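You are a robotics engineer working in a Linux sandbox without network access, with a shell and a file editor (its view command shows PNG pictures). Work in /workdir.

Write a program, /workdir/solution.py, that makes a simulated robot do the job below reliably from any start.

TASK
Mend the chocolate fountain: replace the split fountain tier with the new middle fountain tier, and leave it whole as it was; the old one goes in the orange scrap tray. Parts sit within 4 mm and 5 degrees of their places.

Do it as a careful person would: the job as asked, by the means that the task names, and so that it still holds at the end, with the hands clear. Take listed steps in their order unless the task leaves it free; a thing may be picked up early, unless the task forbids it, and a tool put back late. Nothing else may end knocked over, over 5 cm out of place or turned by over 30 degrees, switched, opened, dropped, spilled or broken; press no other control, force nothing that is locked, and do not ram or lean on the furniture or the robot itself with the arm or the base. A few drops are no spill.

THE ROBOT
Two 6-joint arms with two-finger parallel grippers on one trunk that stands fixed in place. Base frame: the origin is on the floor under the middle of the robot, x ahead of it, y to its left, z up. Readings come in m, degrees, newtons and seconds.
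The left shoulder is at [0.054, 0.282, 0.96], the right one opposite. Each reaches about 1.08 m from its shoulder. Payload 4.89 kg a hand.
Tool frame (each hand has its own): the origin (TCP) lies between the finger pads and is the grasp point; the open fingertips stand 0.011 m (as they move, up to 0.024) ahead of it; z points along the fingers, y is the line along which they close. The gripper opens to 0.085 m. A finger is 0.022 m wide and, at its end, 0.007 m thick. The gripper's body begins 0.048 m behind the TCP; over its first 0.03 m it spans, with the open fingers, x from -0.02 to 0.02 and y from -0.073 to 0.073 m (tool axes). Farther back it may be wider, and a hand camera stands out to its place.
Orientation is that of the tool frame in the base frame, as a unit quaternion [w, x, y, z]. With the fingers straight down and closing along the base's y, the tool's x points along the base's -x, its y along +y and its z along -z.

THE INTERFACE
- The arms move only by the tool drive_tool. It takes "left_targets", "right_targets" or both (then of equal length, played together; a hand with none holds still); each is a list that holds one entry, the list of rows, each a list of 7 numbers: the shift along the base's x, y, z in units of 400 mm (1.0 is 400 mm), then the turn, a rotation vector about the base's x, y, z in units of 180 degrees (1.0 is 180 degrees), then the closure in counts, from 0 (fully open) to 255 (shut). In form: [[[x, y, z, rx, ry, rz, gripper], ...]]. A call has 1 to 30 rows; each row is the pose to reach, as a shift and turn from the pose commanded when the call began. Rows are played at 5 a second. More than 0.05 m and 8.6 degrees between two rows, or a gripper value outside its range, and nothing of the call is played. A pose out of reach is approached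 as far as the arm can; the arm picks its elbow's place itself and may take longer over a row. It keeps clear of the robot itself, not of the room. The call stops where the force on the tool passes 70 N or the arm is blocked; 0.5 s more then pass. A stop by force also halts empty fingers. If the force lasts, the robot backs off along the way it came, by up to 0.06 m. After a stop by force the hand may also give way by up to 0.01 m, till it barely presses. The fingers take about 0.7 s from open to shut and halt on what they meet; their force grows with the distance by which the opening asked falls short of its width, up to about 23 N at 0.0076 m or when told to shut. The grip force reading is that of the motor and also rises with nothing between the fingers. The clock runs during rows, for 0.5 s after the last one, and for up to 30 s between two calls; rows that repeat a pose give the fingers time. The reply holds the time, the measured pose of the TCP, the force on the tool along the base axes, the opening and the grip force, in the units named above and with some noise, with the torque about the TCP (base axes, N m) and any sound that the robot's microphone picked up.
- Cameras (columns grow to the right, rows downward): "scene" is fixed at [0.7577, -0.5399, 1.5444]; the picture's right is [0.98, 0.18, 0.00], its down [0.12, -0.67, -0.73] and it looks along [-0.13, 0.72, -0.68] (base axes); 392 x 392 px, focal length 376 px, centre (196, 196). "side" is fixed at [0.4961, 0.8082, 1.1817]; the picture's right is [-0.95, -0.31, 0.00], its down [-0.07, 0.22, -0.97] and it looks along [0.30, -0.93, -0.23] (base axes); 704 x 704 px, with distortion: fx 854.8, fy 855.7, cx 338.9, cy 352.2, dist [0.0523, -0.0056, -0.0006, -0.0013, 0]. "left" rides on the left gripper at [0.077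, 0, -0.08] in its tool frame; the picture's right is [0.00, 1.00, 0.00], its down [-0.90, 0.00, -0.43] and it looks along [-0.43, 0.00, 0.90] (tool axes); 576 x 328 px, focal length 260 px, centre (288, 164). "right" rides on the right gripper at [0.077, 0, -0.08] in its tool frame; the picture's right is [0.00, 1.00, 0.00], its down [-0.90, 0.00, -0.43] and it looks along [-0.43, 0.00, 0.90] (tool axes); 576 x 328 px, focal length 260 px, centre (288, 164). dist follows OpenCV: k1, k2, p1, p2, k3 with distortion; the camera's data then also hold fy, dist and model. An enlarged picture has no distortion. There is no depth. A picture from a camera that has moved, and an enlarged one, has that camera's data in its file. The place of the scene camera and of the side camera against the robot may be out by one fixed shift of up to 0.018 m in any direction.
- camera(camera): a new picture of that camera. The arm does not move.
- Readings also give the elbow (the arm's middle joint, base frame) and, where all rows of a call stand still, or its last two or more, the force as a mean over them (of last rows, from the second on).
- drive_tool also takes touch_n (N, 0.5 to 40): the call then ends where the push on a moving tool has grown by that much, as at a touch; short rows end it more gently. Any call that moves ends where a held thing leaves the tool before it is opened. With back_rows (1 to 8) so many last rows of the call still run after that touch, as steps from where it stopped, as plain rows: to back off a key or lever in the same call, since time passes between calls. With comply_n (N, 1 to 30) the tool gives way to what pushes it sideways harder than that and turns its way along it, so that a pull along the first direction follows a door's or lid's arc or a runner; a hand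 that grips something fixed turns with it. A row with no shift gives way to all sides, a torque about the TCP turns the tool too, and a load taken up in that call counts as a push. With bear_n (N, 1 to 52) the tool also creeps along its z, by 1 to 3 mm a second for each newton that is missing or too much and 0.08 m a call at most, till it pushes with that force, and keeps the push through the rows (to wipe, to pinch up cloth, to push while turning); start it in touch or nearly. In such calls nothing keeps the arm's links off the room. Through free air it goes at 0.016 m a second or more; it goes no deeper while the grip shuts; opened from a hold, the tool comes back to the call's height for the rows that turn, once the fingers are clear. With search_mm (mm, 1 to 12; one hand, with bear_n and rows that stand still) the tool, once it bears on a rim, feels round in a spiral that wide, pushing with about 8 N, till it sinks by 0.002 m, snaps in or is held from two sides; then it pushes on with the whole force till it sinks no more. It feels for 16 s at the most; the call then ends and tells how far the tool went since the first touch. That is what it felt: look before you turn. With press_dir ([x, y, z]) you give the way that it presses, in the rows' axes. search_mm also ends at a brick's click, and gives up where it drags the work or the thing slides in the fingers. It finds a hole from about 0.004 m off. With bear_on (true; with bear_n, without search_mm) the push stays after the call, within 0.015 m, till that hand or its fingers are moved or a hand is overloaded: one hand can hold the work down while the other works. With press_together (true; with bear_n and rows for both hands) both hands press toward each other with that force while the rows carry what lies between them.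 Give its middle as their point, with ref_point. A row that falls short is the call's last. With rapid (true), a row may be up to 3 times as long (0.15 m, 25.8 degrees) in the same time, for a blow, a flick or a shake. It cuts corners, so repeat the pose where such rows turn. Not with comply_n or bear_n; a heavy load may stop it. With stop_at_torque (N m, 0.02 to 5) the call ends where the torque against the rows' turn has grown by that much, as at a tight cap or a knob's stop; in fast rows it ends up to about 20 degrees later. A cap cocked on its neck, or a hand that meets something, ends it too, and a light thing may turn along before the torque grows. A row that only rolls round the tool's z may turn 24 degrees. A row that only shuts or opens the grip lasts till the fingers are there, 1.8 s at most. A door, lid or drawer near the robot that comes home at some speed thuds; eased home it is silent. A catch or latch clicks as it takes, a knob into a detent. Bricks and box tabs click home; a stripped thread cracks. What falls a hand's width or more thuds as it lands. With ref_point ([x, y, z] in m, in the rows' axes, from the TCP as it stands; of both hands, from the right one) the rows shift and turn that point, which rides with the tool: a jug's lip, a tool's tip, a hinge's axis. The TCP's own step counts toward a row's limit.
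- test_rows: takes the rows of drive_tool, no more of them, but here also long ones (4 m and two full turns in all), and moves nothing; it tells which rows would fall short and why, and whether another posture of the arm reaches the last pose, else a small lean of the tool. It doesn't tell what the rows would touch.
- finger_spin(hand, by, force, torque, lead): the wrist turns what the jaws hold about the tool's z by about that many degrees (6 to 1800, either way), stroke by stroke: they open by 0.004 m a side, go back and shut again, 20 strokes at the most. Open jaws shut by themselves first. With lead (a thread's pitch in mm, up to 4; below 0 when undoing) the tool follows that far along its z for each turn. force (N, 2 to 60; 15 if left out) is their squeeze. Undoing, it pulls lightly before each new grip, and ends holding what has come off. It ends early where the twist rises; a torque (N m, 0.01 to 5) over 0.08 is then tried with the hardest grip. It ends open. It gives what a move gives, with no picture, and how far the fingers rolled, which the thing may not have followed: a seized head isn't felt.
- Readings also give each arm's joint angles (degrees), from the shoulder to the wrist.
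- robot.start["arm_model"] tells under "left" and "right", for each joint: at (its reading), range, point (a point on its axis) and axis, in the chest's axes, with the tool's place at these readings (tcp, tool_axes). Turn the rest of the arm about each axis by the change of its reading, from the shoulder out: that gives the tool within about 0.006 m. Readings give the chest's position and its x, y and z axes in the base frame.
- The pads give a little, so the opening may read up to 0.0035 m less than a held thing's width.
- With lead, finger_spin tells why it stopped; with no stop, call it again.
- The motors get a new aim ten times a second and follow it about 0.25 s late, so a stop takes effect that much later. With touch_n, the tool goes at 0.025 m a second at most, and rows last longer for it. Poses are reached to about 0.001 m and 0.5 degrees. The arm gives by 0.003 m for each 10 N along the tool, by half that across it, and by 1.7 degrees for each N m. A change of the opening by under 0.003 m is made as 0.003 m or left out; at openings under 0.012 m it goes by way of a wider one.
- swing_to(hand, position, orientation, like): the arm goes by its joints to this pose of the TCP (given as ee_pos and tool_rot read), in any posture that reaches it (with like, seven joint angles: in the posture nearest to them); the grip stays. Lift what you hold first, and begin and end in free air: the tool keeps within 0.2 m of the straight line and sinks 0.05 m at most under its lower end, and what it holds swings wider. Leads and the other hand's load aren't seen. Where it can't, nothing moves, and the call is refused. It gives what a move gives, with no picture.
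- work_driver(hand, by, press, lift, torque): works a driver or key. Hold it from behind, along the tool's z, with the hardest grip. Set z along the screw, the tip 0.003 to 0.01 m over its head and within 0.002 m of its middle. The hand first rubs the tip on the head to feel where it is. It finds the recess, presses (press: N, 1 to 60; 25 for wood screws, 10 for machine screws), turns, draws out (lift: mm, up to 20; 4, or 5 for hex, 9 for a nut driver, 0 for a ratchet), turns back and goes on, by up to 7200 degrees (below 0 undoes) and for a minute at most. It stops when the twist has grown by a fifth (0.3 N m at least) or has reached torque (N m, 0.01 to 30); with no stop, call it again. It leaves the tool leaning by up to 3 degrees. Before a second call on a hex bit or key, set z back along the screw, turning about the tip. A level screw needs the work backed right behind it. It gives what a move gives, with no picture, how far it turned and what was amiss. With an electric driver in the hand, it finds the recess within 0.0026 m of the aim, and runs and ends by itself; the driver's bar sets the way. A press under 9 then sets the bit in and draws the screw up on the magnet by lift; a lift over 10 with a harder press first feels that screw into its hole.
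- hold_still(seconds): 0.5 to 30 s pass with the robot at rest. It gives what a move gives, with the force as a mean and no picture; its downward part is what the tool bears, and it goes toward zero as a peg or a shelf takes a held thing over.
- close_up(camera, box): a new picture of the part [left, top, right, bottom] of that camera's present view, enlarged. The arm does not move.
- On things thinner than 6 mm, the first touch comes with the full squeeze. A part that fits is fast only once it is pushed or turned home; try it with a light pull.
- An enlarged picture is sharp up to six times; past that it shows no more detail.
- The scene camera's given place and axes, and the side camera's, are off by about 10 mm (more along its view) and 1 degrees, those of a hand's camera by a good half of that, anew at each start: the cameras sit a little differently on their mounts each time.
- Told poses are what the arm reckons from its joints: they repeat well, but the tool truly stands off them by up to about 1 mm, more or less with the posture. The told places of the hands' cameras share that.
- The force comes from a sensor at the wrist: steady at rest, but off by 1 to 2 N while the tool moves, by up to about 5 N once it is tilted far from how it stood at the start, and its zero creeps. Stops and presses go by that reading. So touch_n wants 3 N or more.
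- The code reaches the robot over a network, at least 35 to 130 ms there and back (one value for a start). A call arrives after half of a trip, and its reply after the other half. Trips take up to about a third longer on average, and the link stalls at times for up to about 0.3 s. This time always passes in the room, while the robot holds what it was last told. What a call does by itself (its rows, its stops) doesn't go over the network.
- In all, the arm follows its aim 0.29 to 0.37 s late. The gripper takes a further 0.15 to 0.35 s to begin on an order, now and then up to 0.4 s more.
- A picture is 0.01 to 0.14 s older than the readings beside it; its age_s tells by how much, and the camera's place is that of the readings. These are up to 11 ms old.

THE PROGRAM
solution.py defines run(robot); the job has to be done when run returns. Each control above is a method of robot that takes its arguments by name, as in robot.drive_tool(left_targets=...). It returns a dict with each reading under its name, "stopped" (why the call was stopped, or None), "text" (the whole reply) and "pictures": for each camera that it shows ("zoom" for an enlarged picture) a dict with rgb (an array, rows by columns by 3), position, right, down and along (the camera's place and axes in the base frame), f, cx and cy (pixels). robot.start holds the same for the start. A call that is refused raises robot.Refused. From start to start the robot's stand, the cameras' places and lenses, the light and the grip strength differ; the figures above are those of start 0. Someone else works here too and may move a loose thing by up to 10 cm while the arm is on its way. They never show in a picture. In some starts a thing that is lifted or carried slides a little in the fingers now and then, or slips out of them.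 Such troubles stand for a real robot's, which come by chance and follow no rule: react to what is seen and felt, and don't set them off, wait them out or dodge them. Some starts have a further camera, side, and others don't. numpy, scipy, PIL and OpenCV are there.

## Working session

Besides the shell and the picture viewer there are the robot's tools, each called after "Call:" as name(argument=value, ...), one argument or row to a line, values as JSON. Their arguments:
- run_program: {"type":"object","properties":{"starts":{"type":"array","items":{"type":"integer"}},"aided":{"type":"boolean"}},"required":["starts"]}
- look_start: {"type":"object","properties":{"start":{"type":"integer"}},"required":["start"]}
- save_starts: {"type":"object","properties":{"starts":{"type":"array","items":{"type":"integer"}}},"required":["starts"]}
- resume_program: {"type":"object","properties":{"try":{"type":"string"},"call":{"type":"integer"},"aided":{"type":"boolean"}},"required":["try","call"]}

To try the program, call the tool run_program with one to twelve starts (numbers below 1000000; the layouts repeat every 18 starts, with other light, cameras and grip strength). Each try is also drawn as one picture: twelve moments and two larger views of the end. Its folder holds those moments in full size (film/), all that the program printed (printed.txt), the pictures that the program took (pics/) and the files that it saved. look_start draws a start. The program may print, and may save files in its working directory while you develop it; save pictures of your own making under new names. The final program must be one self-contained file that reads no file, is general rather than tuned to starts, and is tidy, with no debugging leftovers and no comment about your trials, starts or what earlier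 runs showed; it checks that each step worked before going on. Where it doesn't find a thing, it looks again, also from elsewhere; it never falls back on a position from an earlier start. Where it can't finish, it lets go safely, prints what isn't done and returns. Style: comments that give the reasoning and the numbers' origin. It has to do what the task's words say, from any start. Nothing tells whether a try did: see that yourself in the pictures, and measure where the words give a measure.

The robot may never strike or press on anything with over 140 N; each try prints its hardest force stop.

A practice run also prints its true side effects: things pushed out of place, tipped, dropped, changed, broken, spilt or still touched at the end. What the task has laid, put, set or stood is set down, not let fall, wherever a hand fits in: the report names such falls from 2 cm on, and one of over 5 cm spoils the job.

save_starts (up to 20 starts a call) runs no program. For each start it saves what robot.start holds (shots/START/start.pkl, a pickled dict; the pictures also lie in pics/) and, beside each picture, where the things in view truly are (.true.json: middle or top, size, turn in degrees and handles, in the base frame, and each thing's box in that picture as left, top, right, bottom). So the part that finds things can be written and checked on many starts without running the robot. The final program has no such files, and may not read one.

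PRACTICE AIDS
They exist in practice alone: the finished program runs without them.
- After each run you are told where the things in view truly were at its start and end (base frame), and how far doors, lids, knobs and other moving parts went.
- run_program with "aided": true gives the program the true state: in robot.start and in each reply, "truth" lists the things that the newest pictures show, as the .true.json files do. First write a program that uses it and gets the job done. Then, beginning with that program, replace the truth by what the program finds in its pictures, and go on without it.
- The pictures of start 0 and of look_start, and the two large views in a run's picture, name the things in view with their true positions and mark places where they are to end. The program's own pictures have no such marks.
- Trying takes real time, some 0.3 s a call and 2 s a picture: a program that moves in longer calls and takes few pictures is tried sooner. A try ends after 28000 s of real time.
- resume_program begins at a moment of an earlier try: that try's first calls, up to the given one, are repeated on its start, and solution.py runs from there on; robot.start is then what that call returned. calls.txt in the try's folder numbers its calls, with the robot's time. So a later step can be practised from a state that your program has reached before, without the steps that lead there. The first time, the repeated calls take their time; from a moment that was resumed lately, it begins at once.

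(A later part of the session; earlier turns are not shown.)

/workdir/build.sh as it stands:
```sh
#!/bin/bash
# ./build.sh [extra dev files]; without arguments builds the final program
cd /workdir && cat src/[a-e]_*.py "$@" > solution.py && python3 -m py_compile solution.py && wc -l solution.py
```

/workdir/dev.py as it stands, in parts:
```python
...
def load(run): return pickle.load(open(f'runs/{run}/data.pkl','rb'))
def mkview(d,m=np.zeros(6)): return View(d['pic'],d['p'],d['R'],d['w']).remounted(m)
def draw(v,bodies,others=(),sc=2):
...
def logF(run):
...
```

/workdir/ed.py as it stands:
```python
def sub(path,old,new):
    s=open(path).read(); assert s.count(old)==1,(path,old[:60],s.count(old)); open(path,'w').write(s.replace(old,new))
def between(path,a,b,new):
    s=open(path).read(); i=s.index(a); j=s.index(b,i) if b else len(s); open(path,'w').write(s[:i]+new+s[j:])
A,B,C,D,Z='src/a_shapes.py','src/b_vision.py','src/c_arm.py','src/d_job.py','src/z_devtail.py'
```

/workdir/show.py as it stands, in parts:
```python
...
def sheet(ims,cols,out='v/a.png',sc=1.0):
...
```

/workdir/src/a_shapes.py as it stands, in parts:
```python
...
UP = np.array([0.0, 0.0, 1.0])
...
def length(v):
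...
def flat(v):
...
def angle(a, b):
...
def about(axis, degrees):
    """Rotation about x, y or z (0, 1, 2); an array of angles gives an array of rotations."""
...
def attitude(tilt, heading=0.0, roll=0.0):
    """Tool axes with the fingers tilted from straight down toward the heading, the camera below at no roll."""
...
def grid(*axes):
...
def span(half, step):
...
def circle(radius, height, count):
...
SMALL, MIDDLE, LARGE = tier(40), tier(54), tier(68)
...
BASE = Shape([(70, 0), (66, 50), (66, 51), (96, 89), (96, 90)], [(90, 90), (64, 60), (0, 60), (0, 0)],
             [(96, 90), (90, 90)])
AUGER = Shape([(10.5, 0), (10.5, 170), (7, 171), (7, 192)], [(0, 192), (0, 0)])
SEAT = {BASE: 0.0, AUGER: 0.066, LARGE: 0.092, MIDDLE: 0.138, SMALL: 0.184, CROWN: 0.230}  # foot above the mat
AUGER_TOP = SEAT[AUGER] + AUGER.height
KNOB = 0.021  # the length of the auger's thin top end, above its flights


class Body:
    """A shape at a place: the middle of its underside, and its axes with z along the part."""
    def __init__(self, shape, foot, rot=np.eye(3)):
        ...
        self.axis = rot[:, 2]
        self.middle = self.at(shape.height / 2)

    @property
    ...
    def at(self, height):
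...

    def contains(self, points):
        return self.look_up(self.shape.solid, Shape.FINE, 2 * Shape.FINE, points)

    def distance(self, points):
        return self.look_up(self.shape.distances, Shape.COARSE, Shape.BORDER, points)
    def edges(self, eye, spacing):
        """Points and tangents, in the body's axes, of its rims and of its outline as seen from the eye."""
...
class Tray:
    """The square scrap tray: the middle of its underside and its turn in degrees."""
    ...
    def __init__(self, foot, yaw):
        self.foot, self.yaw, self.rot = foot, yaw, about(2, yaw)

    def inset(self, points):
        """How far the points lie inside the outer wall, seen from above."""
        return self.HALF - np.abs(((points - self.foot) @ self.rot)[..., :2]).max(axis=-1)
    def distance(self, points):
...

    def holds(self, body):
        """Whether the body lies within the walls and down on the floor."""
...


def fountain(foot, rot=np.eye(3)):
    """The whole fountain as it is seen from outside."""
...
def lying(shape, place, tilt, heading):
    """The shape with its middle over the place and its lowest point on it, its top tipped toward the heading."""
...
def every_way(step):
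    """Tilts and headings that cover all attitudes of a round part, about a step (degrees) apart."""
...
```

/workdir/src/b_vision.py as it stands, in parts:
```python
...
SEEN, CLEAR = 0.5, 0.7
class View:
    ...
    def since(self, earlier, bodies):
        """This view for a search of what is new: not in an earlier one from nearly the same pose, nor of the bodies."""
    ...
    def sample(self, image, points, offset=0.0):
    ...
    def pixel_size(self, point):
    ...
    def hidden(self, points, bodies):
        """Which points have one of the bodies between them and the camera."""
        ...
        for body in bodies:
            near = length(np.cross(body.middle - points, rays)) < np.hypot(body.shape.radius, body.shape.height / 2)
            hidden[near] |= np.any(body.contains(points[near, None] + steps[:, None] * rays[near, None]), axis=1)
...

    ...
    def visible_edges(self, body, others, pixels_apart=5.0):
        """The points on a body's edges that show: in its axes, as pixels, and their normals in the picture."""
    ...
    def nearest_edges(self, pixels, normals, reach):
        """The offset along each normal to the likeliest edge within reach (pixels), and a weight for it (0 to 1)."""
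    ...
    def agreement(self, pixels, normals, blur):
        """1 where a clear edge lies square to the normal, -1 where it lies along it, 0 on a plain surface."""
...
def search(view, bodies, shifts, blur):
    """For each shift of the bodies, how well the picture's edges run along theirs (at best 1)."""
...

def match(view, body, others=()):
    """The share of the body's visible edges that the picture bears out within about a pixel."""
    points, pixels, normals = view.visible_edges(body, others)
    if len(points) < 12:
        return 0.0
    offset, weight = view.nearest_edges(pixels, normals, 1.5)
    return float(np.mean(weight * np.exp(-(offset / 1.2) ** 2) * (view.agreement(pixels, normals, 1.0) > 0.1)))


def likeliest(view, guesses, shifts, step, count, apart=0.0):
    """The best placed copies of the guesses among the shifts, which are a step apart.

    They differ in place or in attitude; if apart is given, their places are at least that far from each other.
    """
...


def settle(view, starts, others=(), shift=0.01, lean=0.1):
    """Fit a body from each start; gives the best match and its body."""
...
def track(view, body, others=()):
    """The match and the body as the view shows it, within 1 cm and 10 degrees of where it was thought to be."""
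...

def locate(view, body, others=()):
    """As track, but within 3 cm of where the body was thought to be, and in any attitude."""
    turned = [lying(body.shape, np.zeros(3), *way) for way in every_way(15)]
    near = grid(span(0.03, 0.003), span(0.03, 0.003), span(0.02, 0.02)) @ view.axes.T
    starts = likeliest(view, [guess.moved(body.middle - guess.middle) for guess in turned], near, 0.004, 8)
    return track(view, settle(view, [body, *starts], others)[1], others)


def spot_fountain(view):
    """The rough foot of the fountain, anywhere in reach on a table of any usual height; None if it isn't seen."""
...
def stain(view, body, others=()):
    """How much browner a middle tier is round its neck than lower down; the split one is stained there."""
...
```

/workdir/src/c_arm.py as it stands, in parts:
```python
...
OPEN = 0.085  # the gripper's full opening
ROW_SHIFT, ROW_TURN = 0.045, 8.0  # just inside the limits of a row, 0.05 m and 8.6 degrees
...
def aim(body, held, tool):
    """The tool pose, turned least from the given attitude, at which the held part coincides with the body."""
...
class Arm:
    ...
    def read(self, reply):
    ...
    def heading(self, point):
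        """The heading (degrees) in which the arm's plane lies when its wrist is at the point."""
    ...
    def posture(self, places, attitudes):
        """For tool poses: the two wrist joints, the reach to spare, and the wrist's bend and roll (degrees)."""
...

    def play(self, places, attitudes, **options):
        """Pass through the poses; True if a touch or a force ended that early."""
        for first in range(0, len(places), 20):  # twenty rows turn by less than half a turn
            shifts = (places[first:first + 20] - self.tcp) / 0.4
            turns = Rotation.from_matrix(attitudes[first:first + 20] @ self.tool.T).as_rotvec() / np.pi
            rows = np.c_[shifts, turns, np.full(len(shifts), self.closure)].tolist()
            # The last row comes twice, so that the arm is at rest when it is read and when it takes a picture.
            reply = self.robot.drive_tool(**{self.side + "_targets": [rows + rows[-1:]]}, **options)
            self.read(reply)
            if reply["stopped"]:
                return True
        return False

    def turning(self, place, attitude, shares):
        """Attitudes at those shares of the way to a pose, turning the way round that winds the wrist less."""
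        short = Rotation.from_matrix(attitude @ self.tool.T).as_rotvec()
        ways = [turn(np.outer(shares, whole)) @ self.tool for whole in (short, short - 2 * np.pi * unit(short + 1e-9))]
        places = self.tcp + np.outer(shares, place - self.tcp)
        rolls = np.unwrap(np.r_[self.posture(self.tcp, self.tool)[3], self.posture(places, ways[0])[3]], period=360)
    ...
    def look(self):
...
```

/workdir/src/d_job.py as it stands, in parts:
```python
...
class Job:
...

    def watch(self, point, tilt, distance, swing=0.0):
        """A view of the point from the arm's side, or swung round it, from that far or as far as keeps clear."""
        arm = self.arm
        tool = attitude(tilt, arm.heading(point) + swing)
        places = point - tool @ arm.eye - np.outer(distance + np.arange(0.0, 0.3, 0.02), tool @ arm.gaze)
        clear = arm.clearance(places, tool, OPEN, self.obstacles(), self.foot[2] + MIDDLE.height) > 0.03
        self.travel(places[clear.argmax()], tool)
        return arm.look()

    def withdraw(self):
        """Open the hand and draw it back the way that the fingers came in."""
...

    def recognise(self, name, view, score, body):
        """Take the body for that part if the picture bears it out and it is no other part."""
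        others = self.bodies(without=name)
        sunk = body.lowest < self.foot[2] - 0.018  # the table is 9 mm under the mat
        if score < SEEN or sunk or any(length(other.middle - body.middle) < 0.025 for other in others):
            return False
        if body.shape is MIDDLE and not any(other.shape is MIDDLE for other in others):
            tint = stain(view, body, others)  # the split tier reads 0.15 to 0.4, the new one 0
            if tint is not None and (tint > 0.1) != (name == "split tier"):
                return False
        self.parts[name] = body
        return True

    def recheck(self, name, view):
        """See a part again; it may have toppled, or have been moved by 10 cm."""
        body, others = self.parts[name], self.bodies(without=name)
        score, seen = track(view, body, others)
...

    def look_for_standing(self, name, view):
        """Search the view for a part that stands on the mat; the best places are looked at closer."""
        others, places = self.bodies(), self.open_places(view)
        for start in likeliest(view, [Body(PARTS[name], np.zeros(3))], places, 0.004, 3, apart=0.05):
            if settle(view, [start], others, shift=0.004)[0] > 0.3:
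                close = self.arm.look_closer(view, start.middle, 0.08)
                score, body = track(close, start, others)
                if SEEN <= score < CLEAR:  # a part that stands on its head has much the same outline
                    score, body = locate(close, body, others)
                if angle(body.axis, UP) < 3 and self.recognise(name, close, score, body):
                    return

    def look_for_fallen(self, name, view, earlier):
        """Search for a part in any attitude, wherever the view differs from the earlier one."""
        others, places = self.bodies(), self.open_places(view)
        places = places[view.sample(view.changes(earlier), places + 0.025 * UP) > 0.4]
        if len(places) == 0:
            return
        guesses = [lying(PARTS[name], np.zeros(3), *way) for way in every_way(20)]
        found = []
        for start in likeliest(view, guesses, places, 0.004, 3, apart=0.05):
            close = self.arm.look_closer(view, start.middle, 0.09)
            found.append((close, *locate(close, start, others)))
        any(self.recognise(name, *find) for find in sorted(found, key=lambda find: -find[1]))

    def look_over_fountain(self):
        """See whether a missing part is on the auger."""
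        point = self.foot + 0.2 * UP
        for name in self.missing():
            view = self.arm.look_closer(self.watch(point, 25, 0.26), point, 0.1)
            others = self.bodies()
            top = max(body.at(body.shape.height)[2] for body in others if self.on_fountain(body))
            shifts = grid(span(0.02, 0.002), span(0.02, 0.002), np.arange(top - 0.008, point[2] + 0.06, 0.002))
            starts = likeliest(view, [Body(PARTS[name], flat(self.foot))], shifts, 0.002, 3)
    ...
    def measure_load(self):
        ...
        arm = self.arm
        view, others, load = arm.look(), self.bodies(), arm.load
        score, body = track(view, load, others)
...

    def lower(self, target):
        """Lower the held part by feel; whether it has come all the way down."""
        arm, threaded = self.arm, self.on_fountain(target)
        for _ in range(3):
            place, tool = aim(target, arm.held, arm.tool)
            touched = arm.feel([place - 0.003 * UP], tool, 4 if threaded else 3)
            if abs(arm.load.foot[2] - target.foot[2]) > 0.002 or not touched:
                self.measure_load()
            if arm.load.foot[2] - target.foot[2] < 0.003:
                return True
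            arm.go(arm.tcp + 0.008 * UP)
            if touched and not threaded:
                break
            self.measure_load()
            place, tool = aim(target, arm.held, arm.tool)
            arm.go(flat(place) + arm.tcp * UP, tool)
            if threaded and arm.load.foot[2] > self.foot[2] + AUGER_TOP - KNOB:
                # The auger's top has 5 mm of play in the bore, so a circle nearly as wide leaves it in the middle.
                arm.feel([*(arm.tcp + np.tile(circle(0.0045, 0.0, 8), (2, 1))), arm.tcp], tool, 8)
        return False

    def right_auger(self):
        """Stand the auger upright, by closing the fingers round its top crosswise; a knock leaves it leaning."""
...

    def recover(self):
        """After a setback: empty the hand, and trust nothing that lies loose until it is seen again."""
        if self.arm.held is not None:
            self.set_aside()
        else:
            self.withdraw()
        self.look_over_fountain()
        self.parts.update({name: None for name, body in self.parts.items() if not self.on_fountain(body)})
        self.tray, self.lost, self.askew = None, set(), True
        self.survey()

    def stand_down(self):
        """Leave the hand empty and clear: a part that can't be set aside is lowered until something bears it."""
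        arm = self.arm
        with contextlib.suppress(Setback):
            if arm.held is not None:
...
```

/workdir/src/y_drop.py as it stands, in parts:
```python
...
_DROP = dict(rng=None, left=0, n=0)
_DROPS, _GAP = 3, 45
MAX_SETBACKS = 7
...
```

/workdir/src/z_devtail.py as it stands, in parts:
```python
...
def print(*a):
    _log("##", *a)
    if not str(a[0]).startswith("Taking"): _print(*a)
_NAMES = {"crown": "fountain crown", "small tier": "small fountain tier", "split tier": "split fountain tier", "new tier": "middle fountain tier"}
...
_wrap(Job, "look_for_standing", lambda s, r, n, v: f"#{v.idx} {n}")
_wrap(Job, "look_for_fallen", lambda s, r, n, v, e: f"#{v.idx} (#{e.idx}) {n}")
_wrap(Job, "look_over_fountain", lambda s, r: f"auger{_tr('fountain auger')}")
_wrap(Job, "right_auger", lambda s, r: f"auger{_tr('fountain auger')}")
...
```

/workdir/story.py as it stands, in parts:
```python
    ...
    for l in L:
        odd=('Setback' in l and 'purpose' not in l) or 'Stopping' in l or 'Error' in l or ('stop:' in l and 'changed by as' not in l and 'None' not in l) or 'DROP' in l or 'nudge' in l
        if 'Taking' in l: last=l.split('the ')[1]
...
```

```bash
cd /workdir && python3 - <<'E'
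from ed import *
between(C,'    def play','    def turning','''    def play(self, places, attitudes, **options):
        """Pass through the poses; True if a touch, a force or the arm's limits ended that early."""
        place, tool = self.tcp, self.tool
        for first in range(0, len(places), 20):  # twenty rows turn by less than half a turn
            if length(self.tcp - place) > 0.005:
                return True
            shifts = (places[first:first + 20] - place) / 0.4
            turns = Rotation.from_matrix(attitudes[first:first + 20] @ tool.T).as_rotvec() / np.pi
            rows = np.c_[shifts, turns, np.full(len(shifts), self.closure)].tolist()
            # The last row comes twice, so that the arm is at rest when it is read and when it takes a picture.
            reply = self.robot.drive_tool(**{self.side + "_targets": [rows + rows[-1:]]}, **options)
            self.read(reply)
            if reply["stopped"]:
                return True
            place, tool = places[first + len(rows) - 1], attitudes[first + len(rows) - 1]
        return False

''')
# bounding spheres, tray as an occluder
sub(A,'''        self.middle = self.at(shape.height / 2)
''','''        self.middle, self.extent = self.at(shape.height / 2), np.hypot(shape.radius, shape.height / 2)
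''')
sub(A,'''about(2, yaw)

    def inset''','''about(2, yaw)
        self.middle, self.extent = foot, 1.5 * self.HALF

    def inset''')
sub(A,'''    def holds(self, body):''','''    def contains(self, points):
        return self.distance(points) < 0.0

    def holds(self, body):''')
sub(B,'< np.hypot(body.shape.radius, body.shape.height / 2)','< body.extent')
between(B,'def match','def likeliest','''def match(view, body, others=()):
    """The share of the body's visible edges that the picture bears out within about a pixel."""
    points, pixels, normals = view.visible_edges(body, others)
    if len(points) < 12:
        return 0.0
    offset, weight = view.nearest_edges(pixels, normals, 1.5)
    borne = weight * np.exp(-(offset / 1.2) ** 2) * (view.agreement(pixels, normals, 1.0) > 0.1)
    # A few edges fit almost anywhere, so a body that is more than half hidden counts for less.
    own = body.foot + body.edges(view.eye, 5 * view.pixel_size(body.foot))[0] @ body.rot.T
    return float(borne.sum() / max(len(points), 0.5 * np.sum(~view.hidden(own, [body]))))


''')
between(B,'def locate','def spot_fountain','''def locate(view, body, others=()):
    """As track, but in any attitude, resting at about the body's level within 4 cm of its place."""
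    guesses = [lying(body.shape, flat(body.middle) + body.lowest * UP, *way) for way in every_way(15)]
    starts = likeliest(view, guesses, grid(span(0.04, 0.003), span(0.04, 0.003), span(0.008, 0.008)), 0.004, 8)
    return track(view, settle(view, [body, *starts], others)[1], others)


''')
E
cat > t17.py <<'E'
# effect of the new match / model on accepted sightings, and the tint
from t16 import *
for f in sorted(glob.glob('runs/012*/log.txt')):
    run=f.split('/')[1]; D=load(run); F=logF(run); out=[]
    for l in open(f):
        m=re.search(r'recognise #(\d+) (\w+(?: tier)?) True m([\d.]+) \[([^\]]*)\] t([\d.]+) TRUE \[([^\]]*)\] t(\d+)',l)
        if not m: continue
        a,b=np.array(m[4].split(),float)/1e3,np.array(m[6].split(),float)/1e3
        if length(a-b)>.005 or int(m[7])>3: continue
        d=D[int(m[1])]; v=mkview(d,d['m']); n=m[2]; T=d['truth']
        oth=[Body(BASE,F),Body(LARGE,F+UP*SEAT[LARGE])]+[Body(PARTS[k],np.array(T[N[k]]['centre'])-UP*PARTS[k].height/2) for k in N if k!=n and N[k] in T and T[N[k]]['tilt']<3 and length(np.array(T[N[k]]['centre'])-b)>.02]
        if 'orange scrap tray' in T: oth.append(Tray(flat(T['orange scrap tray']['top'])+F*UP,0))
        s,bb=track(v,Body(PARTS[n],a-UP*PARTS[n].height/2),oth)
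        if s<.6 or abs(s-float(m[3]))>.08: out.append(f"#{m[1]} {n[:5]} {m[3]}>{s:.2f}")
    print(run,out)
E
python3 t17.py
```

```text
012_start26 ['#62 split 0.76>0.52', '#77 split 0.76>0.48', '#127 split 0.73>0.56']
012_start27 ['#13 new t 0.55>0.55', '#23 new t 0.55>0.55', '#38 new t 0.56>0.56']
012_start28 []
012_start29 []
012_start30 []
012_start31 []
012_start32 []
012_start33 []
```

```bash
cd /workdir && python3 - <<'E'
from ed import *
between(D,'    def watch','    def withdraw','''    def watch(self, point, tilt, distance, swing=0.0):
        """A view of the point from the arm's side, or swung round it, from that far or as near as the arm gets."""
        arm = self.arm
        tool = attitude(tilt, arm.heading(point) + swing)
        places = point - tool @ arm.eye - np.outer(distance + np.arange(0.0, 0.3, 0.02), tool @ arm.gaze)
        clear = arm.clearance(places, tool, OPEN, self.obstacles(), self.foot[2] + MIDDLE.height) > 0.03
        self.travel(places[(2 * clear + (arm.posture(places, tool)[1] > 0.02)).argmax()], tool)
        return arm.look()

''')
between(D,'    def recognise','    def recheck(','''    def recognise(self, name, view, score, body):
        """Take the body for that part if the picture bears it out and it is no other part."""
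        sunk = body.lowest < self.foot[2] - 0.018  # the table is 9 mm under the mat
        if score < SEEN or sunk or any(length(other.middle - body.middle) < 0.025 for other in self.bodies(name)):
            return False
        if body.shape is MIDDLE and not self.on_fountain(body) and angle(body.axis, UP) < 45:
            tint = stain(view, body, self.obstacles(name))  # the split tier reads 0.15 to 0.4, the new one 0
            if tint is not None and (tint > 0.1) != (name == "split tier"):
                return False
        self.parts[name] = body
        return True

''')
sub(D,'body, others = self.parts[name], self.bodies(without=name)','body, others = self.parts[name], self.obstacles(without=name)')
sub(D,'view, others, load = arm.look(), self.bodies(), arm.load','view, others, load = arm.look(), self.obstacles(), arm.load')
between(D,'    def look_for_standing','    def look_over_fountain','''    def look_for_standing(self, name, view):
        """Search the view for a part that stands on the mat; the best places are looked at closer."""
        others, places = self.obstacles(), self.open_places(view)
        for start in likeliest(view, [Body(PARTS[name], np.zeros(3))], places, 0.004, 3, apart=0.05):
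            if settle(view, [start], others, shift=0.004)[0] > 0.3:
                close = self.arm.look_closer(view, start.middle, 0.08)
                score, body = track(close, start, others)
                if SEEN <= score < CLEAR:  # a part that stands on its head has much the same outline
                    score, body = locate(close, body, others)
                if angle(body.axis, UP) < 3 and self.recognise(name, close, score, body):
                    return

    def guess_fallen(self, name, view, earlier):
        """Where a part may lie, in any attitude, among what is new since the earlier view: bodies and close views."""
        news = view.since(earlier, fountain(self.foot)[1:] + self.bodies()[2:])
        places = self.open_places(view)
        places = places[news.sample(cv2.blur(1.0 * news.heeded, (13, 13)), places + 0.025 * UP) > 0.6]
        guesses = [lying(PARTS[name], np.zeros(3), *way) for way in every_way(20)]
        starts = likeliest(news, guesses, places, 0.004, 3, apart=0.07) if len(places) else []
        return [(start, self.arm.look_closer(view, start.middle, 0.09)) for start in starts]

    def confirm(self, name, start, far):
        """Go and look at a guess from beside the fountain; one view can mislead, so the far one has to agree."""
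        others = self.obstacles()
        near = self.watch(start.middle, 25, 0.28, np.copysign(35, self.foot[1] - start.middle[1]))
        score, body = locate(near, start, others)
        near = self.arm.look_closer(near, body.middle, 0.08)
        score, body = track(near, body, others)
        support, seen = track(far, body, others)
        if support > 0.8 * SEEN and length(seen.middle - body.middle) < 0.02 and angle(seen.axis, body.axis) < 10:
            self.recognise(name, near, score, body)

''')
sub(D,'''            for name in self.missing():
                self.look_for_fallen(name, view, earlier)
''','''            for name, guesses in [(name, self.guess_fallen(name, view, earlier)) for name in self.missing()]:
                for guess in guesses:
                    if self.parts[name] is None:
                        self.confirm(name, *guess)
''')
between(D,'    def lower','    def right_auger','''    def lower(self, target):
        """Lower the held part by feel; whether it has come all the way down."""
        arm, threaded = self.arm, self.on_fountain(target)
        # The bore clears the auger's flights by 1.5 mm.  Where it lands on them, places 2 and 4 mm aside are tried.
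        offsets = [*circle(0.002, 0.0, 6), *circle(0.004, 0.0, 9)] if threaded else []
        detour = []
        for offset in [*offsets, None]:
            place, tool = aim(target, arm.held, arm.tool)
            touched = arm.feel([*detour, place - 0.003 * UP], tool, 4 if threaded else 3)
            if abs(arm.load.foot[2] - target.foot[2]) > 0.002 or not touched:
                self.measure_load()
            if arm.load.foot[2] - target.foot[2] < 0.003:
                return True
            if offset is None or angle(arm.load.axis, target.axis) > 10:
                return False
            place, tool = aim(target, arm.held, arm.tool)
            detour = [flat(place) + arm.tcp * UP + offset - 0.005 * UP]
            arm.follow([arm.tcp + 0.005 * UP, detour[0] + 0.01 * UP], [arm.tool, tool])

''')
between(D,'    def recover','    def stand_down','''    def recover(self):
        """After a setback: empty the hand, and find what is missing."""
        if self.arm.held is not None:
            self.set_aside()
        else:
            self.withdraw()
        self.askew, self.lost = True, set()
        self.look_over_fountain()
        if self.missing():
            self.survey()
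        if self.lost:  # it may lie where another part was thought to be, so nothing loose is taken for granted
            self.parts.update({name: None for name, body in self.parts.items() if not self.on_fountain(body)})
            self.tray, self.lost = None, set()

''')
sub(A,"KNOB = 0.021  # the length of the auger's thin top end, above its flights\n",'')
between(Z,'_wrap(Job, "look_for_fallen"','_wrap(Job, "look_over','''_wrap(Job, "guess_fallen", lambda s, r, n, v, e: f"#{v.idx} (#{e.idx}) {n} {[(_b(b), c.idx) for b, c in r]}{_tr(n)}")
_wrap(Job, "confirm", lambda s, r, n, b, far: f"{n} far #{far.idx} near #{len(_DATA) - 2} {s.parts[n] is not None} {_b(b)}{_tr(n)}")
''')
sub('story.py',"or 'nudge' in l","or 'nudge' in l or ('confirm' in l and 'False' in l)")
E
./build.sh src/y_drop.py src/z_devtail.py; sed -n '/    def lower/,/    def right_auger/p' src/d_job.py | head -5
```

```text
1322 solution.py
    def lower(self, target):
        """Lower the held part by feel; whether it has come all the way down."""
        arm, threaded = self.arm, self.on_fountain(target)
        # The bore clears the auger's flights by 1.5 mm.  Where it lands on them, places 2 and 4 mm aside are tried.
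        offsets = [*circle(0.002, 0.0, 6), *circle(0.004, 0.0, 9)] if threaded else []
```

```bash
cd /workdir && python3 - <<'E'
from ed import *
sub(D,'angle(arm.load.axis, target.axis) > 10:\n                return False','angle(arm.load.axis, target.axis) > ROW_TURN:\n                return False')
sub(D,'arm.follow([arm.tcp + 0.005 * UP, detour[0] + 0.01 * UP], [arm.tool, tool])','arm.play(np.array([arm.tcp + 0.005 * UP, detour[0] + 0.01 * UP]), np.array([arm.tool, tool]))')
sub('src/y_drop.py','_DROPS, _GAP = 3, 45','_DROPS, _GAP = 3, 40')
sub(Z,'if not str(a[0]).startswith("Taking"): _print(*a)','if not str(a[0]).startswith(("Taking", "Setback")): _print(*a)')
E
./build.sh src/y_drop.py src/z_devtail.py
```

```text
1322 solution.py
```

Call:
run_program(
  starts=[34,35,36,37,38,39,40,41],
  aided=true,
)

```text
start 34: the program ran to its end; ended at 416 s after 251 calls; force stops 0; side effects: none; picture: runs/013_start34/film.png
truly, at the start (base frame, m): large fountain tier middle [0.84, 0.12, 0.868], turned -90.0 degrees; middle fountain tier middle [0.725, -0.08, 0.776], turned -90.0 degrees; small fountain tier middle [0.84, 0.12, 0.96], turned -90.0 degrees; fountain auger middle [0.84, 0.12, 0.911], turned -90.0 degrees; fountain crown middle [0.84, 0.12, 0.995], turned -90.0 degrees; split fountain tier middle [0.84, 0.12, 0.914], turned -90.0 degrees; orange scrap tray top [0.875, -0.215, 0.753], turned -90.0 degrees
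truly, at the end (base frame, m): large fountain tier middle [0.84, 0.12, 0.868], turned -90.0 degrees; middle fountain tier middle [0.839, 0.12, 0.914], turned -78.0 degrees; small fountain tier middle [0.839, 0.12, 0.96], turned -88.0 degrees; fountain auger middle [0.839, 0.12, 0.911], turned -92.0 degrees; fountain crown middle [0.839, 0.12, 0.995], turned -125.0 degrees; split fountain tier middle [0.875, -0.214, 0.78], turned -77.0 degrees; orange scrap tray top [0.875, -0.215, 0.753], turned -90.0 degrees; chocolate fountain base middle [0.84, 0.12, 0.799], turned -90.0 degrees; fountain kit board middle [0.8, 0.12, 0.759], turned -90.0 degrees
The fountain is whole and the split tier is in the tray.
t 416.0 pics 104

start 35: the program ran to its end; ended at 380 s after 218 calls; force stops 0; side effects: none; picture: runs/013_start35/film.png
truly, at the start (base frame, m): large fountain tier middle [0.84, 0.17, 0.868], turned -90.0 degrees; middle fountain tier middle [0.725, -0.03, 0.776], turned -90.0 degrees; small fountain tier middle [0.84, 0.17, 0.96], turned -90.0 degrees; fountain auger middle [0.84, 0.17, 0.911], turned -90.0 degrees; fountain crown middle [0.84, 0.17, 0.995], turned -90.0 degrees; split fountain tier middle [0.84, 0.17, 0.914], turned -90.0 degrees; orange scrap tray top [0.875, -0.165, 0.753], turned -90.0 degrees
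truly, at the end (base frame, m): large fountain tier middle [0.84, 0.17, 0.868], turned -90.0 degrees; middle fountain tier middle [0.84, 0.17, 0.914], turned -80.0 degrees; small fountain tier middle [0.84, 0.17, 0.96], turned -84.0 degrees; fountain auger middle [0.84, 0.17, 0.911], turned -92.0 degrees; fountain crown middle [0.741, 0.202, 0.769], turned 163.0 degrees; split fountain tier middle [0.877, -0.166, 0.78], turned -113.0 degrees; orange scrap tray top [0.875, -0.165, 0.753], turned -90.0 degrees; chocolate fountain base middle [0.84, 0.17, 0.799], turned -90.0 degrees; fountain kit board middle [0.8, 0.17, 0.759], turned -90.0 degrees
Stopping: too many steps have failed.
Not done: the crown is not on its seat.
t 379.5 pics 54

start 36: the program ran to its end; ended at 542 s after 278 calls; force stops 0; side effects: wk tier small was dropped, not set down; wk tier middle was dropped, not set down; wk crown was dropped, not set down; picture: runs/013_start36/film.png
truly, at the start (base frame, m): large fountain tier middle [0.84, 0.22, 0.868], turned -90.0 degrees; middle fountain tier middle [0.725, 0.02, 0.776], turned -90.0 degrees; small fountain tier middle [0.84, 0.22, 0.96], turned -90.0 degrees; fountain auger middle [0.84, 0.22, 0.911], turned -90.0 degrees; fountain crown middle [0.84, 0.22, 0.995], turned -90.0 degrees; split fountain tier middle [0.84, 0.22, 0.914], turned -90.0 degrees; orange scrap tray top [0.875, -0.115, 0.753], turned -90.0 degrees
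truly, at the end (base frame, m): large fountain tier middle [0.84, 0.22, 0.868], turned -90.0 degrees; middle fountain tier middle [0.84, 0.22, 0.914], turned -25.0 degrees; small fountain tier middle [0.84, 0.22, 0.96], turned -86.0 degrees; fountain auger middle [0.84, 0.22, 0.911], turned -90.0 degrees; fountain crown middle [0.697, 0.317, 0.765], turned 167.0 degrees; split fountain tier middle [0.874, -0.117, 0.78], turned -105.0 degrees; orange scrap tray top [0.875, -0.115, 0.753], turned -90.0 degrees; fountain kit board middle [0.8, 0.22, 0.759], turned -90.0 degrees; chocolate fountain base middle [0.84, 0.22, 0.799], turned -90.0 degrees
Stopping: too many steps have failed.
Not done: the crown is not on its seat.
t 542.1 pics 84

start 37: the program ran to its end; ended at 605 s after 312 calls; force stops 0; side effects: none; picture: runs/013_start37/film.png
truly, at the start (base frame, m): large fountain tier middle [0.84, 0.12, 0.868], turned -90.0 degrees; middle fountain tier middle [0.725, -0.08, 0.776], turned -90.0 degrees; small fountain tier middle [0.84, 0.12, 0.96], turned -90.0 degrees; fountain auger middle [0.84, 0.12, 0.911], turned -90.0 degrees; fountain crown middle [0.84, 0.12, 0.995], turned -90.0 degrees; split fountain tier middle [0.84, 0.12, 0.914], turned -90.0 degrees; orange scrap tray top [0.875, -0.215, 0.753], turned -90.0 degrees
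truly, at the end (base frame, m): large fountain tier middle [0.84, 0.12, 0.868], turned -90.0 degrees; middle fountain tier middle [0.84, 0.12, 0.914], turned -86.0 degrees; small fountain tier middle [0.84, 0.12, 0.96], turned -58.0 degrees; fountain auger middle [0.84, 0.12, 0.911], turned -95.0 degrees; fountain crown middle [0.72, 0.244, 0.765], turned -75.0 degrees; split fountain tier middle [0.874, -0.217, 0.78], turned -111.0 degrees; orange scrap tray top [0.875, -0.215, 0.753], turned -90.0 degrees; chocolate fountain base middle [0.84, 0.12, 0.799], turned -90.0 degrees; fountain kit board middle [0.8, 0.12, 0.759], turned -90.0 degrees
Stopping: too many steps have failed.
Not done: the crown is not on its seat.
t 605.0 pics 86

start 38: the program ran to its end; ended at 572 s after 313 calls; force stops 0; side effects: none; picture: runs/013_start38/film.png
truly, at the start (base frame, m): large fountain tier middle [0.84, 0.17, 0.868], turned -90.0 degrees; middle fountain tier middle [0.725, -0.03, 0.776], turned -90.0 degrees; small fountain tier middle [0.84, 0.17, 0.96], turned -90.0 degrees; fountain auger middle [0.84, 0.17, 0.911], turned -90.0 degrees; fountain crown middle [0.84, 0.17, 0.995], turned -90.0 degrees; split fountain tier middle [0.84, 0.17, 0.914], turned -90.0 degrees; orange scrap tray top [0.875, -0.165, 0.753], turned -90.0 degrees
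truly, at the end (base frame, m): large fountain tier middle [0.84, 0.17, 0.868], turned -90.0 degrees; middle fountain tier middle [0.84, 0.171, 0.914], turned -80.0 degrees; small fountain tier middle [0.84, 0.17, 0.96], turned -90.0 degrees; fountain auger middle [0.84, 0.172, 0.911], turned -91.0 degrees; fountain crown middle [0.721, 0.295, 0.765], turned -83.0 degrees; split fountain tier middle [0.878, -0.164, 0.78], turned -76.0 degrees; orange scrap tray top [0.875, -0.166, 0.753], turned -91.0 degrees; chocolate fountain base middle [0.84, 0.17, 0.799], turned -90.0 degrees; fountain kit board middle [0.8, 0.17, 0.759], turned -90.0 degrees
Stopping: too many steps have failed.
Not done: the crown is not on its seat.
t 571.5 pics 98

start 39: the program ran to its end; ended at 281 s after 196 calls; force stops 0; side effects: none; picture: runs/013_start39/film.png
truly, at the start (base frame, m): large fountain tier middle [0.84, 0.22, 0.868], turned -90.0 degrees; middle fountain tier middle [0.725, 0.02, 0.776], turned -90.0 degrees; small fountain tier middle [0.84, 0.22, 0.96], turned -90.0 degrees; fountain auger middle [0.84, 0.22, 0.911], turned -90.0 degrees; fountain crown middle [0.84, 0.22, 0.995], turned -90.0 degrees; split fountain tier middle [0.84, 0.22, 0.914], turned -90.0 degrees; orange scrap tray top [0.875, -0.115, 0.753], turned -90.0 degrees
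truly, at the end (base frame, m): large fountain tier middle [0.84, 0.22, 0.868], turned -90.0 degrees; middle fountain tier middle [0.841, 0.22, 0.914], turned -76.0 degrees; small fountain tier middle [0.84, 0.22, 0.96], turned -74.0 degrees; fountain auger middle [0.84, 0.22, 0.911], turned -90.0 degrees; fountain crown middle [0.761, 0.298, 0.769], turned -105.0 degrees; split fountain tier middle [0.876, -0.116, 0.78], turned -95.0 degrees; orange scrap tray top [0.875, -0.115, 0.753], turned -90.0 degrees; scrap tray middle [0.875, -0.115, 0.763], turned -90.0 degrees; confetti tube middle [1.02, -0.374, 0.845], turned -95.0 degrees; confetti tube middle [1.025, -0.457, 0.845], turned -88.0 degrees; confetti tube middle [1.021, -0.537, 0.845], turned -93.0 degrees
Stopping: too many steps have failed.
Not done: the crown is not on its seat.
t 281.0 pics 87

start 40: the program ran to its end; ended at 124 s after 92 calls; force stops 0; side effects: none; picture: runs/013_start40/film.png
truly, at the start (base frame, m): large fountain tier middle [0.84, 0.12, 0.868], turned -90.0 degrees; middle fountain tier middle [0.725, -0.08, 0.776], turned -90.0 degrees; small fountain tier middle [0.84, 0.12, 0.96], turned -90.0 degrees; fountain auger middle [0.84, 0.12, 0.911], turned -90.0 degrees; fountain crown middle [0.84, 0.12, 0.995], turned -90.0 degrees; split fountain tier middle [0.84, 0.12, 0.914], turned -90.0 degrees; orange scrap tray top [0.875, -0.215, 0.753], turned -90.0 degrees
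truly, at the end (base frame, m): large fountain tier middle [0.84, 0.12, 0.868], turned -90.0 degrees; middle fountain tier middle [0.725, -0.08, 0.776], turned -90.0 degrees; small fountain tier middle [0.765, 0.355, 0.776], turned -67.0 degrees; fountain auger middle [0.84, 0.12, 0.911], turned -90.0 degrees; fountain crown middle [0.721, 0.245, 0.765], turned -75.0 degrees; split fountain tier middle [0.89, -0.202, 0.78], turned -89.0 degrees; orange scrap tray top [0.875, -0.215, 0.753], turned -90.0 degrees; chocolate fountain base middle [0.84, 0.12, 0.799], turned -90.0 degrees; scrap tray middle [0.875, -0.215, 0.763], turned -90.0 degrees; fountain kit board middle [0.8, 0.12, 0.759], turned -90.0 degrees
Stopping: too many steps have failed.
Not done: the new tier is not on its seat; the small tier is not on its seat; the crown is not on its seat; the split tier is not in the tray.
t 124.1 pics 36

start 41: the program ran to its end; ended at 360 s after 214 calls; force stops 0; side effects: none; picture: runs/013_start41/film.png
truly, at the start (base frame, m): large fountain tier middle [0.84, 0.17, 0.868], turned -90.0 degrees; middle fountain tier middle [0.725, -0.03, 0.776], turned -90.0 degrees; small fountain tier middle [0.84, 0.17, 0.96], turned -90.0 degrees; fountain auger middle [0.84, 0.17, 0.911], turned -90.0 degrees; fountain crown middle [0.84, 0.17, 0.995], turned -90.0 degrees; split fountain tier middle [0.84, 0.17, 0.914], turned -90.0 degrees; orange scrap tray top [0.875, -0.165, 0.753], turned -90.0 degrees
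truly, at the end (base frame, m): large fountain tier middle [0.84, 0.17, 0.868], turned -90.0 degrees; middle fountain tier middle [0.841, 0.17, 0.914], turned -79.0 degrees; small fountain tier middle [0.841, 0.17, 0.96], turned -90.0 degrees; fountain auger middle [0.84, 0.17, 0.911], turned -90.0 degrees; fountain crown middle [0.84, 0.171, 0.995], turned -76.0 degrees; split fountain tier middle [0.879, -0.166, 0.78], turned -113.0 degrees; orange scrap tray top [0.875, -0.165, 0.753], turned -90.0 degrees; chocolate fountain base middle [0.84, 0.17, 0.799], turned -90.0 degrees; fountain kit board middle [0.8, 0.17, 0.759], turned -90.0 degrees
The fountain is whole and the split tier is in the tray.
t 359.9 pics 68
```

```bash
cd /workdir && python3 story.py 013
```

```text
Traceback (most recent call last):
  File "/workdir/story.py", line 14, in <module>
    else: odd|=bad or float(re.search(r' m(0\.\d+)',l)[1])<.5
                            ~~~~~~~~~~~~~~~~~~~~~~~~~~^^^
TypeError: 'NoneType' object is not subscriptable
```

```bash
cd /workdir && sed -i "s/else: odd|=bad or float/elif 'measure_load' in l: odd|=bad or float/" story.py && python3 story.py 013
```

```text
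013_start34
   48.6 ## DROP at [0.718 0.2461 0.8221] crown.
   61.0 #28 crown True m0.69 [700 162 764] t179 TRUE [702 162 765] t180
   99.4 ## DROP at [ 0.8732 -0.2115 0.8453] split tier.
   112 confirm split tier far #40 near #43 False [ 831 -159 781] t140 TRUE [ 887 -196 792] t14
   118 confirm split tier far #41 near #45 False [691 204 797] t100 TRUE [ 887 -196 792] t14
   122 confirm split tier far #42 near #47 False [711 136 781] t140 TRUE [ 887 -196 792] t14
   132 #55 split tier True m0.73 [ 887 -195 792] t13.8 TRUE [ 887 -196 792] t14
   132 plan split tier -> [ 875 -213 779] t0.0 open 0.085 slant 60 at [ 0.8849 -0.1999 0.8172] z [ 0.71 -0.36 -0.6 ] x [-0.41 0.49 -0.77]
   227 plan crown -> [719 245 775] t80.0 open 0.085 slant 120 at [0.6909 0.1596 0.7736] z [ 0.84 0.22 -0.5 ] x [0.48 0.13 0.87]
   247 left [] [0.6925 0.1597 0.8319] [0.1, 0.2, -0.7] 0.0444
   247 ## it slipped out of the fingers. crown.
   264 #79 crown True m0.68 [700 164 764] t179 TRUE [702 164 765] t180
   291 plan crown -> [719 245 775] t80.0 open 0.085 slant 120 at [0.6924 0.1707 0.7737] z [ 0.69 -0.53 -0.5 ] x [ 0.4 -0.3 0.87]
   310 ## DROP at [0.6956 0.1721 0.8965] crown.
   325 #91 crown True m0.70 [702 163 764] t179 TRUE [703 163 765] t180
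   352 plan crown -> [719 245 775] t80.0 open 0.085 slant 120 at [0.6928 0.16 0.7737] z [ 0.8 0.33 -0.5 ] x [0.46 0.19 0.87]
   377 load #94 m0.65 held [-17.2 -0.9 24.5] slant 124 [716 245 816 ] t84.6 TRUE [719 246 816] t80
013_start35
   111 ## DROP at [0.7541 0.0234 1.0683] new tier.
   204 ## DROP at [0.7435 0.2702 1.0026] crown.
   216 #53 crown True m0.82 [742 205 770] t41.6 TRUE [742 205 770] t41
   244 ## there is no room to take the crown.
   376 ## Stopping: too many steps have failed.
013_start36
   49.6 left [] [0.8388 0.2211 1.0526] [0.4, -0.3, -0.8] 0.044
   49.6 ## it slipped out of the fingers. crown.
   93.0 ## DROP at [0.7784 0.3718 0.8778] small tier.
   170 ## DROP at [0.838 0.2207 1.0723] new tier.
   182 #44 new tier True m0.65 [757 53.8 778] t123 TRUE [758 53. 779] t124
   209 plan new tier -> [749 515 780 ] t123 open 0.085 slant 105 at [0.7604 0.0699 0.7819] z [-0.03 -0.32 -0.95] x [-0.17 -0.93 0.32]
   228 ## DROP at [0.7547 0.1888 1.0547] new tier.
   330 #60 crown True m0.71 [722 345 779] t11.2 TRUE [720 345 765] t0
   347 #63 crown True m0.73 [723 346 778] t11.0 TRUE [720 345 765] t0
   355 ## the crown does not stay in its place.
   391 #66 crown True m0.72 [723 345 778] t11.1 TRUE [720 345 765] t0
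   408 #69 crown True m0.70 [720 345 779] t11.3 TRUE [720 345 765] t0
   416 ## the crown does not stay in its place.
   465 left ['heard: thud'] [0.7654 0.297 1.0489] [0.0, -0.3, -1.0] 0.0448
   465 ## it slipped out of the fingers. crown.
   477 #81 crown True m0.66 [735 257 766] t179 TRUE [737 257 765] t180
   506 plan crown -> [719 345 775] t80.0 open 0.085 slant 120 at [0.7275 0.2639 0.7755] z [ 0.69 -0.53 -0.49] x [ 0.39 -0.3 0.87]
   528 ## the arm did not get where it was sent.
   528 ## Stopping: too many steps have failed.
   539 feel True short [ 0.2 0.3 44.5]
013_start37
   116 ## DROP at [ 0.7508 -0.0305 0.8931] new tier.
   152 #34 new tier True m0.69 [711 -24.2 775] t0.2 TRUE [702 -12. 776] t0
   199 ## DROP at [0.825 0.1608 1.0697] small tier.
   269 #51 crown True m0.70 [760 241 772] t11.4 TRUE [720 244 765] t0
   288 #54 crown True m0.71 [734 247 777 ] t11.4 TRUE [720 244 765] t0
   295 ## the crown does not stay in its place.
   331 #57 crown True m0.69 [724 250 778] t11.3 TRUE [720 244 765] t0
   347 #60 crown True m0.70 [723 249 779] t11.3 TRUE [720 244 765] t0
   355 ## the crown does not stay in its place.
   392 #63 crown True m0.70 [721 249 780] t11.5 TRUE [720 244 765] t0
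   408 #66 crown True m0.70 [733 247 777] t11.4 TRUE [720 244 765] t0
   416 ## the crown does not stay in its place.
   454 #69 crown True m0.69 [728 249 778] t11.4 TRUE [720 244 765] t0
   473 #72 crown True m0.69 [728 257 778 ] t11.2 TRUE [720 244 765] t0
   480 ## the crown does not stay in its place.
   516 #75 crown True m0.69 [762 247 772] t11.6 TRUE [720 244 765] t0
   532 #78 crown True m0.70 [726 249 777] t11.2 TRUE [720 244 765] t0
   539 ## the crown does not stay in its place.
   575 #81 crown True m0.71 [724 250 778] t11.3 TRUE [720 244 765] t0
   595 #84 crown True m0.71 [725 249 777] t11.1 TRUE [720 244 765] t0
   602 ## the crown does not stay in its place.
   602 ## Stopping: too many steps have failed.
013_start38
   94.4 ## DROP at [0.8571 0.0039 1.0693] split tier.
   106 #35 split tier True m0.64 [961 -32.9 786] t23.9 TRUE [962 -33. 787] t24
   106 plan split tier -> [ 877 -164 780] t0.0 open 0.085 slant 60 at [ 0.9683 -0.0372 0.8109] z [ 0.61 0.01 -0.79] x [-0.78 0.2 -0.6 ]
   122 ## DROP at [ 0.9034 -0.1234 0.8741] split tier.
   138 #47 split tier True m0.65 [953 -57. 789] t17.0 TRUE [954 -57. 790] t17
   203 ## DROP at [0.7757 0.0604 1.0692] new tier.
   256 feel True short [ -0.3 0.2 100]
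   258 feel True short [ 1.5 -0.3 100]
   305 #69 crown True m0.72 [731 294 773] t10.2 TRUE [721 295 765] t0
   321 #72 crown True m0.73 [735 292 772] t10.2 TRUE [721 295 765] t0
   329 ## the crown does not stay in its place.
   364 #75 crown True m0.75 [739 292 771] t10.1 TRUE [721 295 765] t0
   381 #78 crown True m0.76 [738 292 771] t10.1 TRUE [721 295 765] t0
   388 ## the crown does not stay in its place.
   428 #81 crown True m0.77 [741 292 770] t9.9 TRUE [721 295 765] t0
   446 #84 crown True m0.75 [738 292 771] t10.1 TRUE [721 295 765] t0
   453 ## the crown does not stay in its place.
   486 #87 crown True m0.74 [733 294 772] t10.2 TRUE [721 295 765] t0
   503 #90 crown True m0.75 [732 294 773] t10.2 TRUE [721 295 765] t0
   510 ## the crown does not stay in its place.
   546 #93 crown True m0.73 [736 293 772] t10.2 TRUE [721 295 765] t0
   560 #96 crown True m0.75 [729 294 774 ] t10.3 TRUE [721 295 765] t0
   568 ## the crown does not stay in its place.
   568 ## Stopping: too many steps have failed.
013_start39
   67.5 ## DROP at [0.7828 0.3671 1.0088] small tier.
   88.0 ## DROP at [0.8565 0.0459 0.9442] split tier.
   102 #37 split tier True m0.82 [868 38. 790] t17.7 TRUE [869 38. 791] t18
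   207 ## DROP at [0.7427 0.3219 0.9846] crown.
   220 ## the arm did not get where it was sent.
   278 ## Stopping: too many steps have failed.
013_start40
   87.7 ## DROP at [ 0.8736 -0.2157 0.8457] split tier.
   100 #34 split tier True m0.67 [ 797 -209 823] t48.8 TRUE [ 890 -202 780] t0
   100 plan split tier -> [ 875 -216 780] t0.0 open 0.085 slant 60 at [ 0.8156 -0.2079 0.8422] z [ 0.08 -0.53 -0.85] x [-0.91 0.3 -0.27]
   105 #35 split tier True m0.73 [ 925 -116 813] t40.8 TRUE [ 890 -202 780] t0
   105 plan split tier -> [ 875 -216 784] t123 open 0.085 slant 75 at [ 0.9331 -0.1162 0.8276] z [ 0.56 -0.13 -0.82] x [ 0.83 -0.03 0.56]
   108 ## the arm did not get where it was sent.
   111 plan split tier -> [ 875 -216 784] t123 open 0.085 slant 75 at [ 0.9331 -0.1162 0.8276] z [ 0.56 -0.13 -0.82] x [ 0.83 -0.03 0.56]
   112 ## the arm did not get where it was sent.
   122 ## Stopping: too many steps have failed.
013_start41
   110 left [] [ 0.7227 -0.029 0.8631] [-2.0, -0.5, -1.0] 0.0281
   110 ## it slipped out of the fingers. new tier.
   157 ## DROP at [ 0.7226 -0.0286 0.8628] new tier.
   205 ## DROP at [0.7531 0.0214 1.0255] new tier.
   299 ## DROP at [0.7771 0.2344 1.0546] crown.
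```

```bash
cd /workdir && cat >> dev.py <<'E'
N={"crown":"fountain crown","small tier":"small fountain tier","split tier":"split fountain tier","new tier":"middle fountain tier"}
def sighting(run,i):
    return [d for d in pickle.load(open(f'runs/{run}/seen.pkl','rb')) if d[0]==i][-1]
def known(F,T,n):
    oth=[Body(AUGER,F+UP*SEAT[AUGER]),Body(BASE,F),Body(LARGE,F+UP*SEAT[LARGE])]+[Body(PARTS[k],np.array(T[N[k]]['centre'])-UP*PARTS[k].height/2) for k in N if k!=n and N[k] in T and T[N[k]]['tilt']<3]
    if 'orange scrap tray' in T: oth.append(Tray(flat(T['orange scrap tray']['top'])+F*UP,0))
    return oth
def tb(T,n): return Body(PARTS[n],np.array(T[N[n]]['centre'])-UP*PARTS[n].height/2)
E
python3 - <<'E'
from dev import *
ims=[]
for run,i,n in (('013_start37',54,'crown'),('013_start38',72,'crown'),('013_start40',34,'split tier'),('013_start40',35,'split tier')):
    D=load(run); d=D[i]; F=logF(run); v=mkview(d,d['m']); oth=known(F,d['truth'],n); b=tb(d['truth'],n)
    s,t=track(v,b,oth)
    st=b if n=='crown' else lying(MIDDLE,np.array([.797,-.209,.77]) if i==34 else np.array([.9,-.13,.77]),0,0)
    s2,t2=locate(v,st,oth); print(run,i,s,t.middle,s2,t2.middle,angle(t2.axis,UP))
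    ims+=[draw(v,[t],oth,sc=1),draw(v,[t2],oth,sc=1)]
sheet(ims,2)
E
grep -E 'confirm|guess' runs/013_start40/log.txt | cut -c1-330 | tail -4
```

```text
013_start37 54 0.6484707960408279 [0.7197 0.2451 0.7647] 0.7062555839151315 [0.7343 0.2474 0.777 ] 11.360665107519942
013_start38 72 0.6109156734034802 [0.7206 0.2945 0.765 ] 0.7319274017874868 [0.7356 0.2927 0.7727] 10.20063749883522
013_start40 34 0.7433270374523225 [ 0.8903 -0.2027  0.78  ] 0.3077981222574093 [ 0.8162 -0.2036  0.8183] 96.62479958631518
013_start40 35 0.7123105133289862 [ 0.8908 -0.2033  0.7794] 0.6890739927934769 [ 0.8548 -0.1637  0.8201] 79.06658324413753
  95.5 guess_fallen #28 (#11) split tier [('[ 835.8 -152.6  807.2] t80.0', 30), ('[ 875.8 -212.6  782.6] t120.0', 31), ('[719.8 279.4 782.6] t120.0', 32)] TRUE [ 890. -202.  780.] t0 1.0s
 100.2 confirm split tier far #30 near #33 True [ 835.8 -152.6  807.2] t80.0 TRUE [ 890. -202.  780.] t0 2.9s
```

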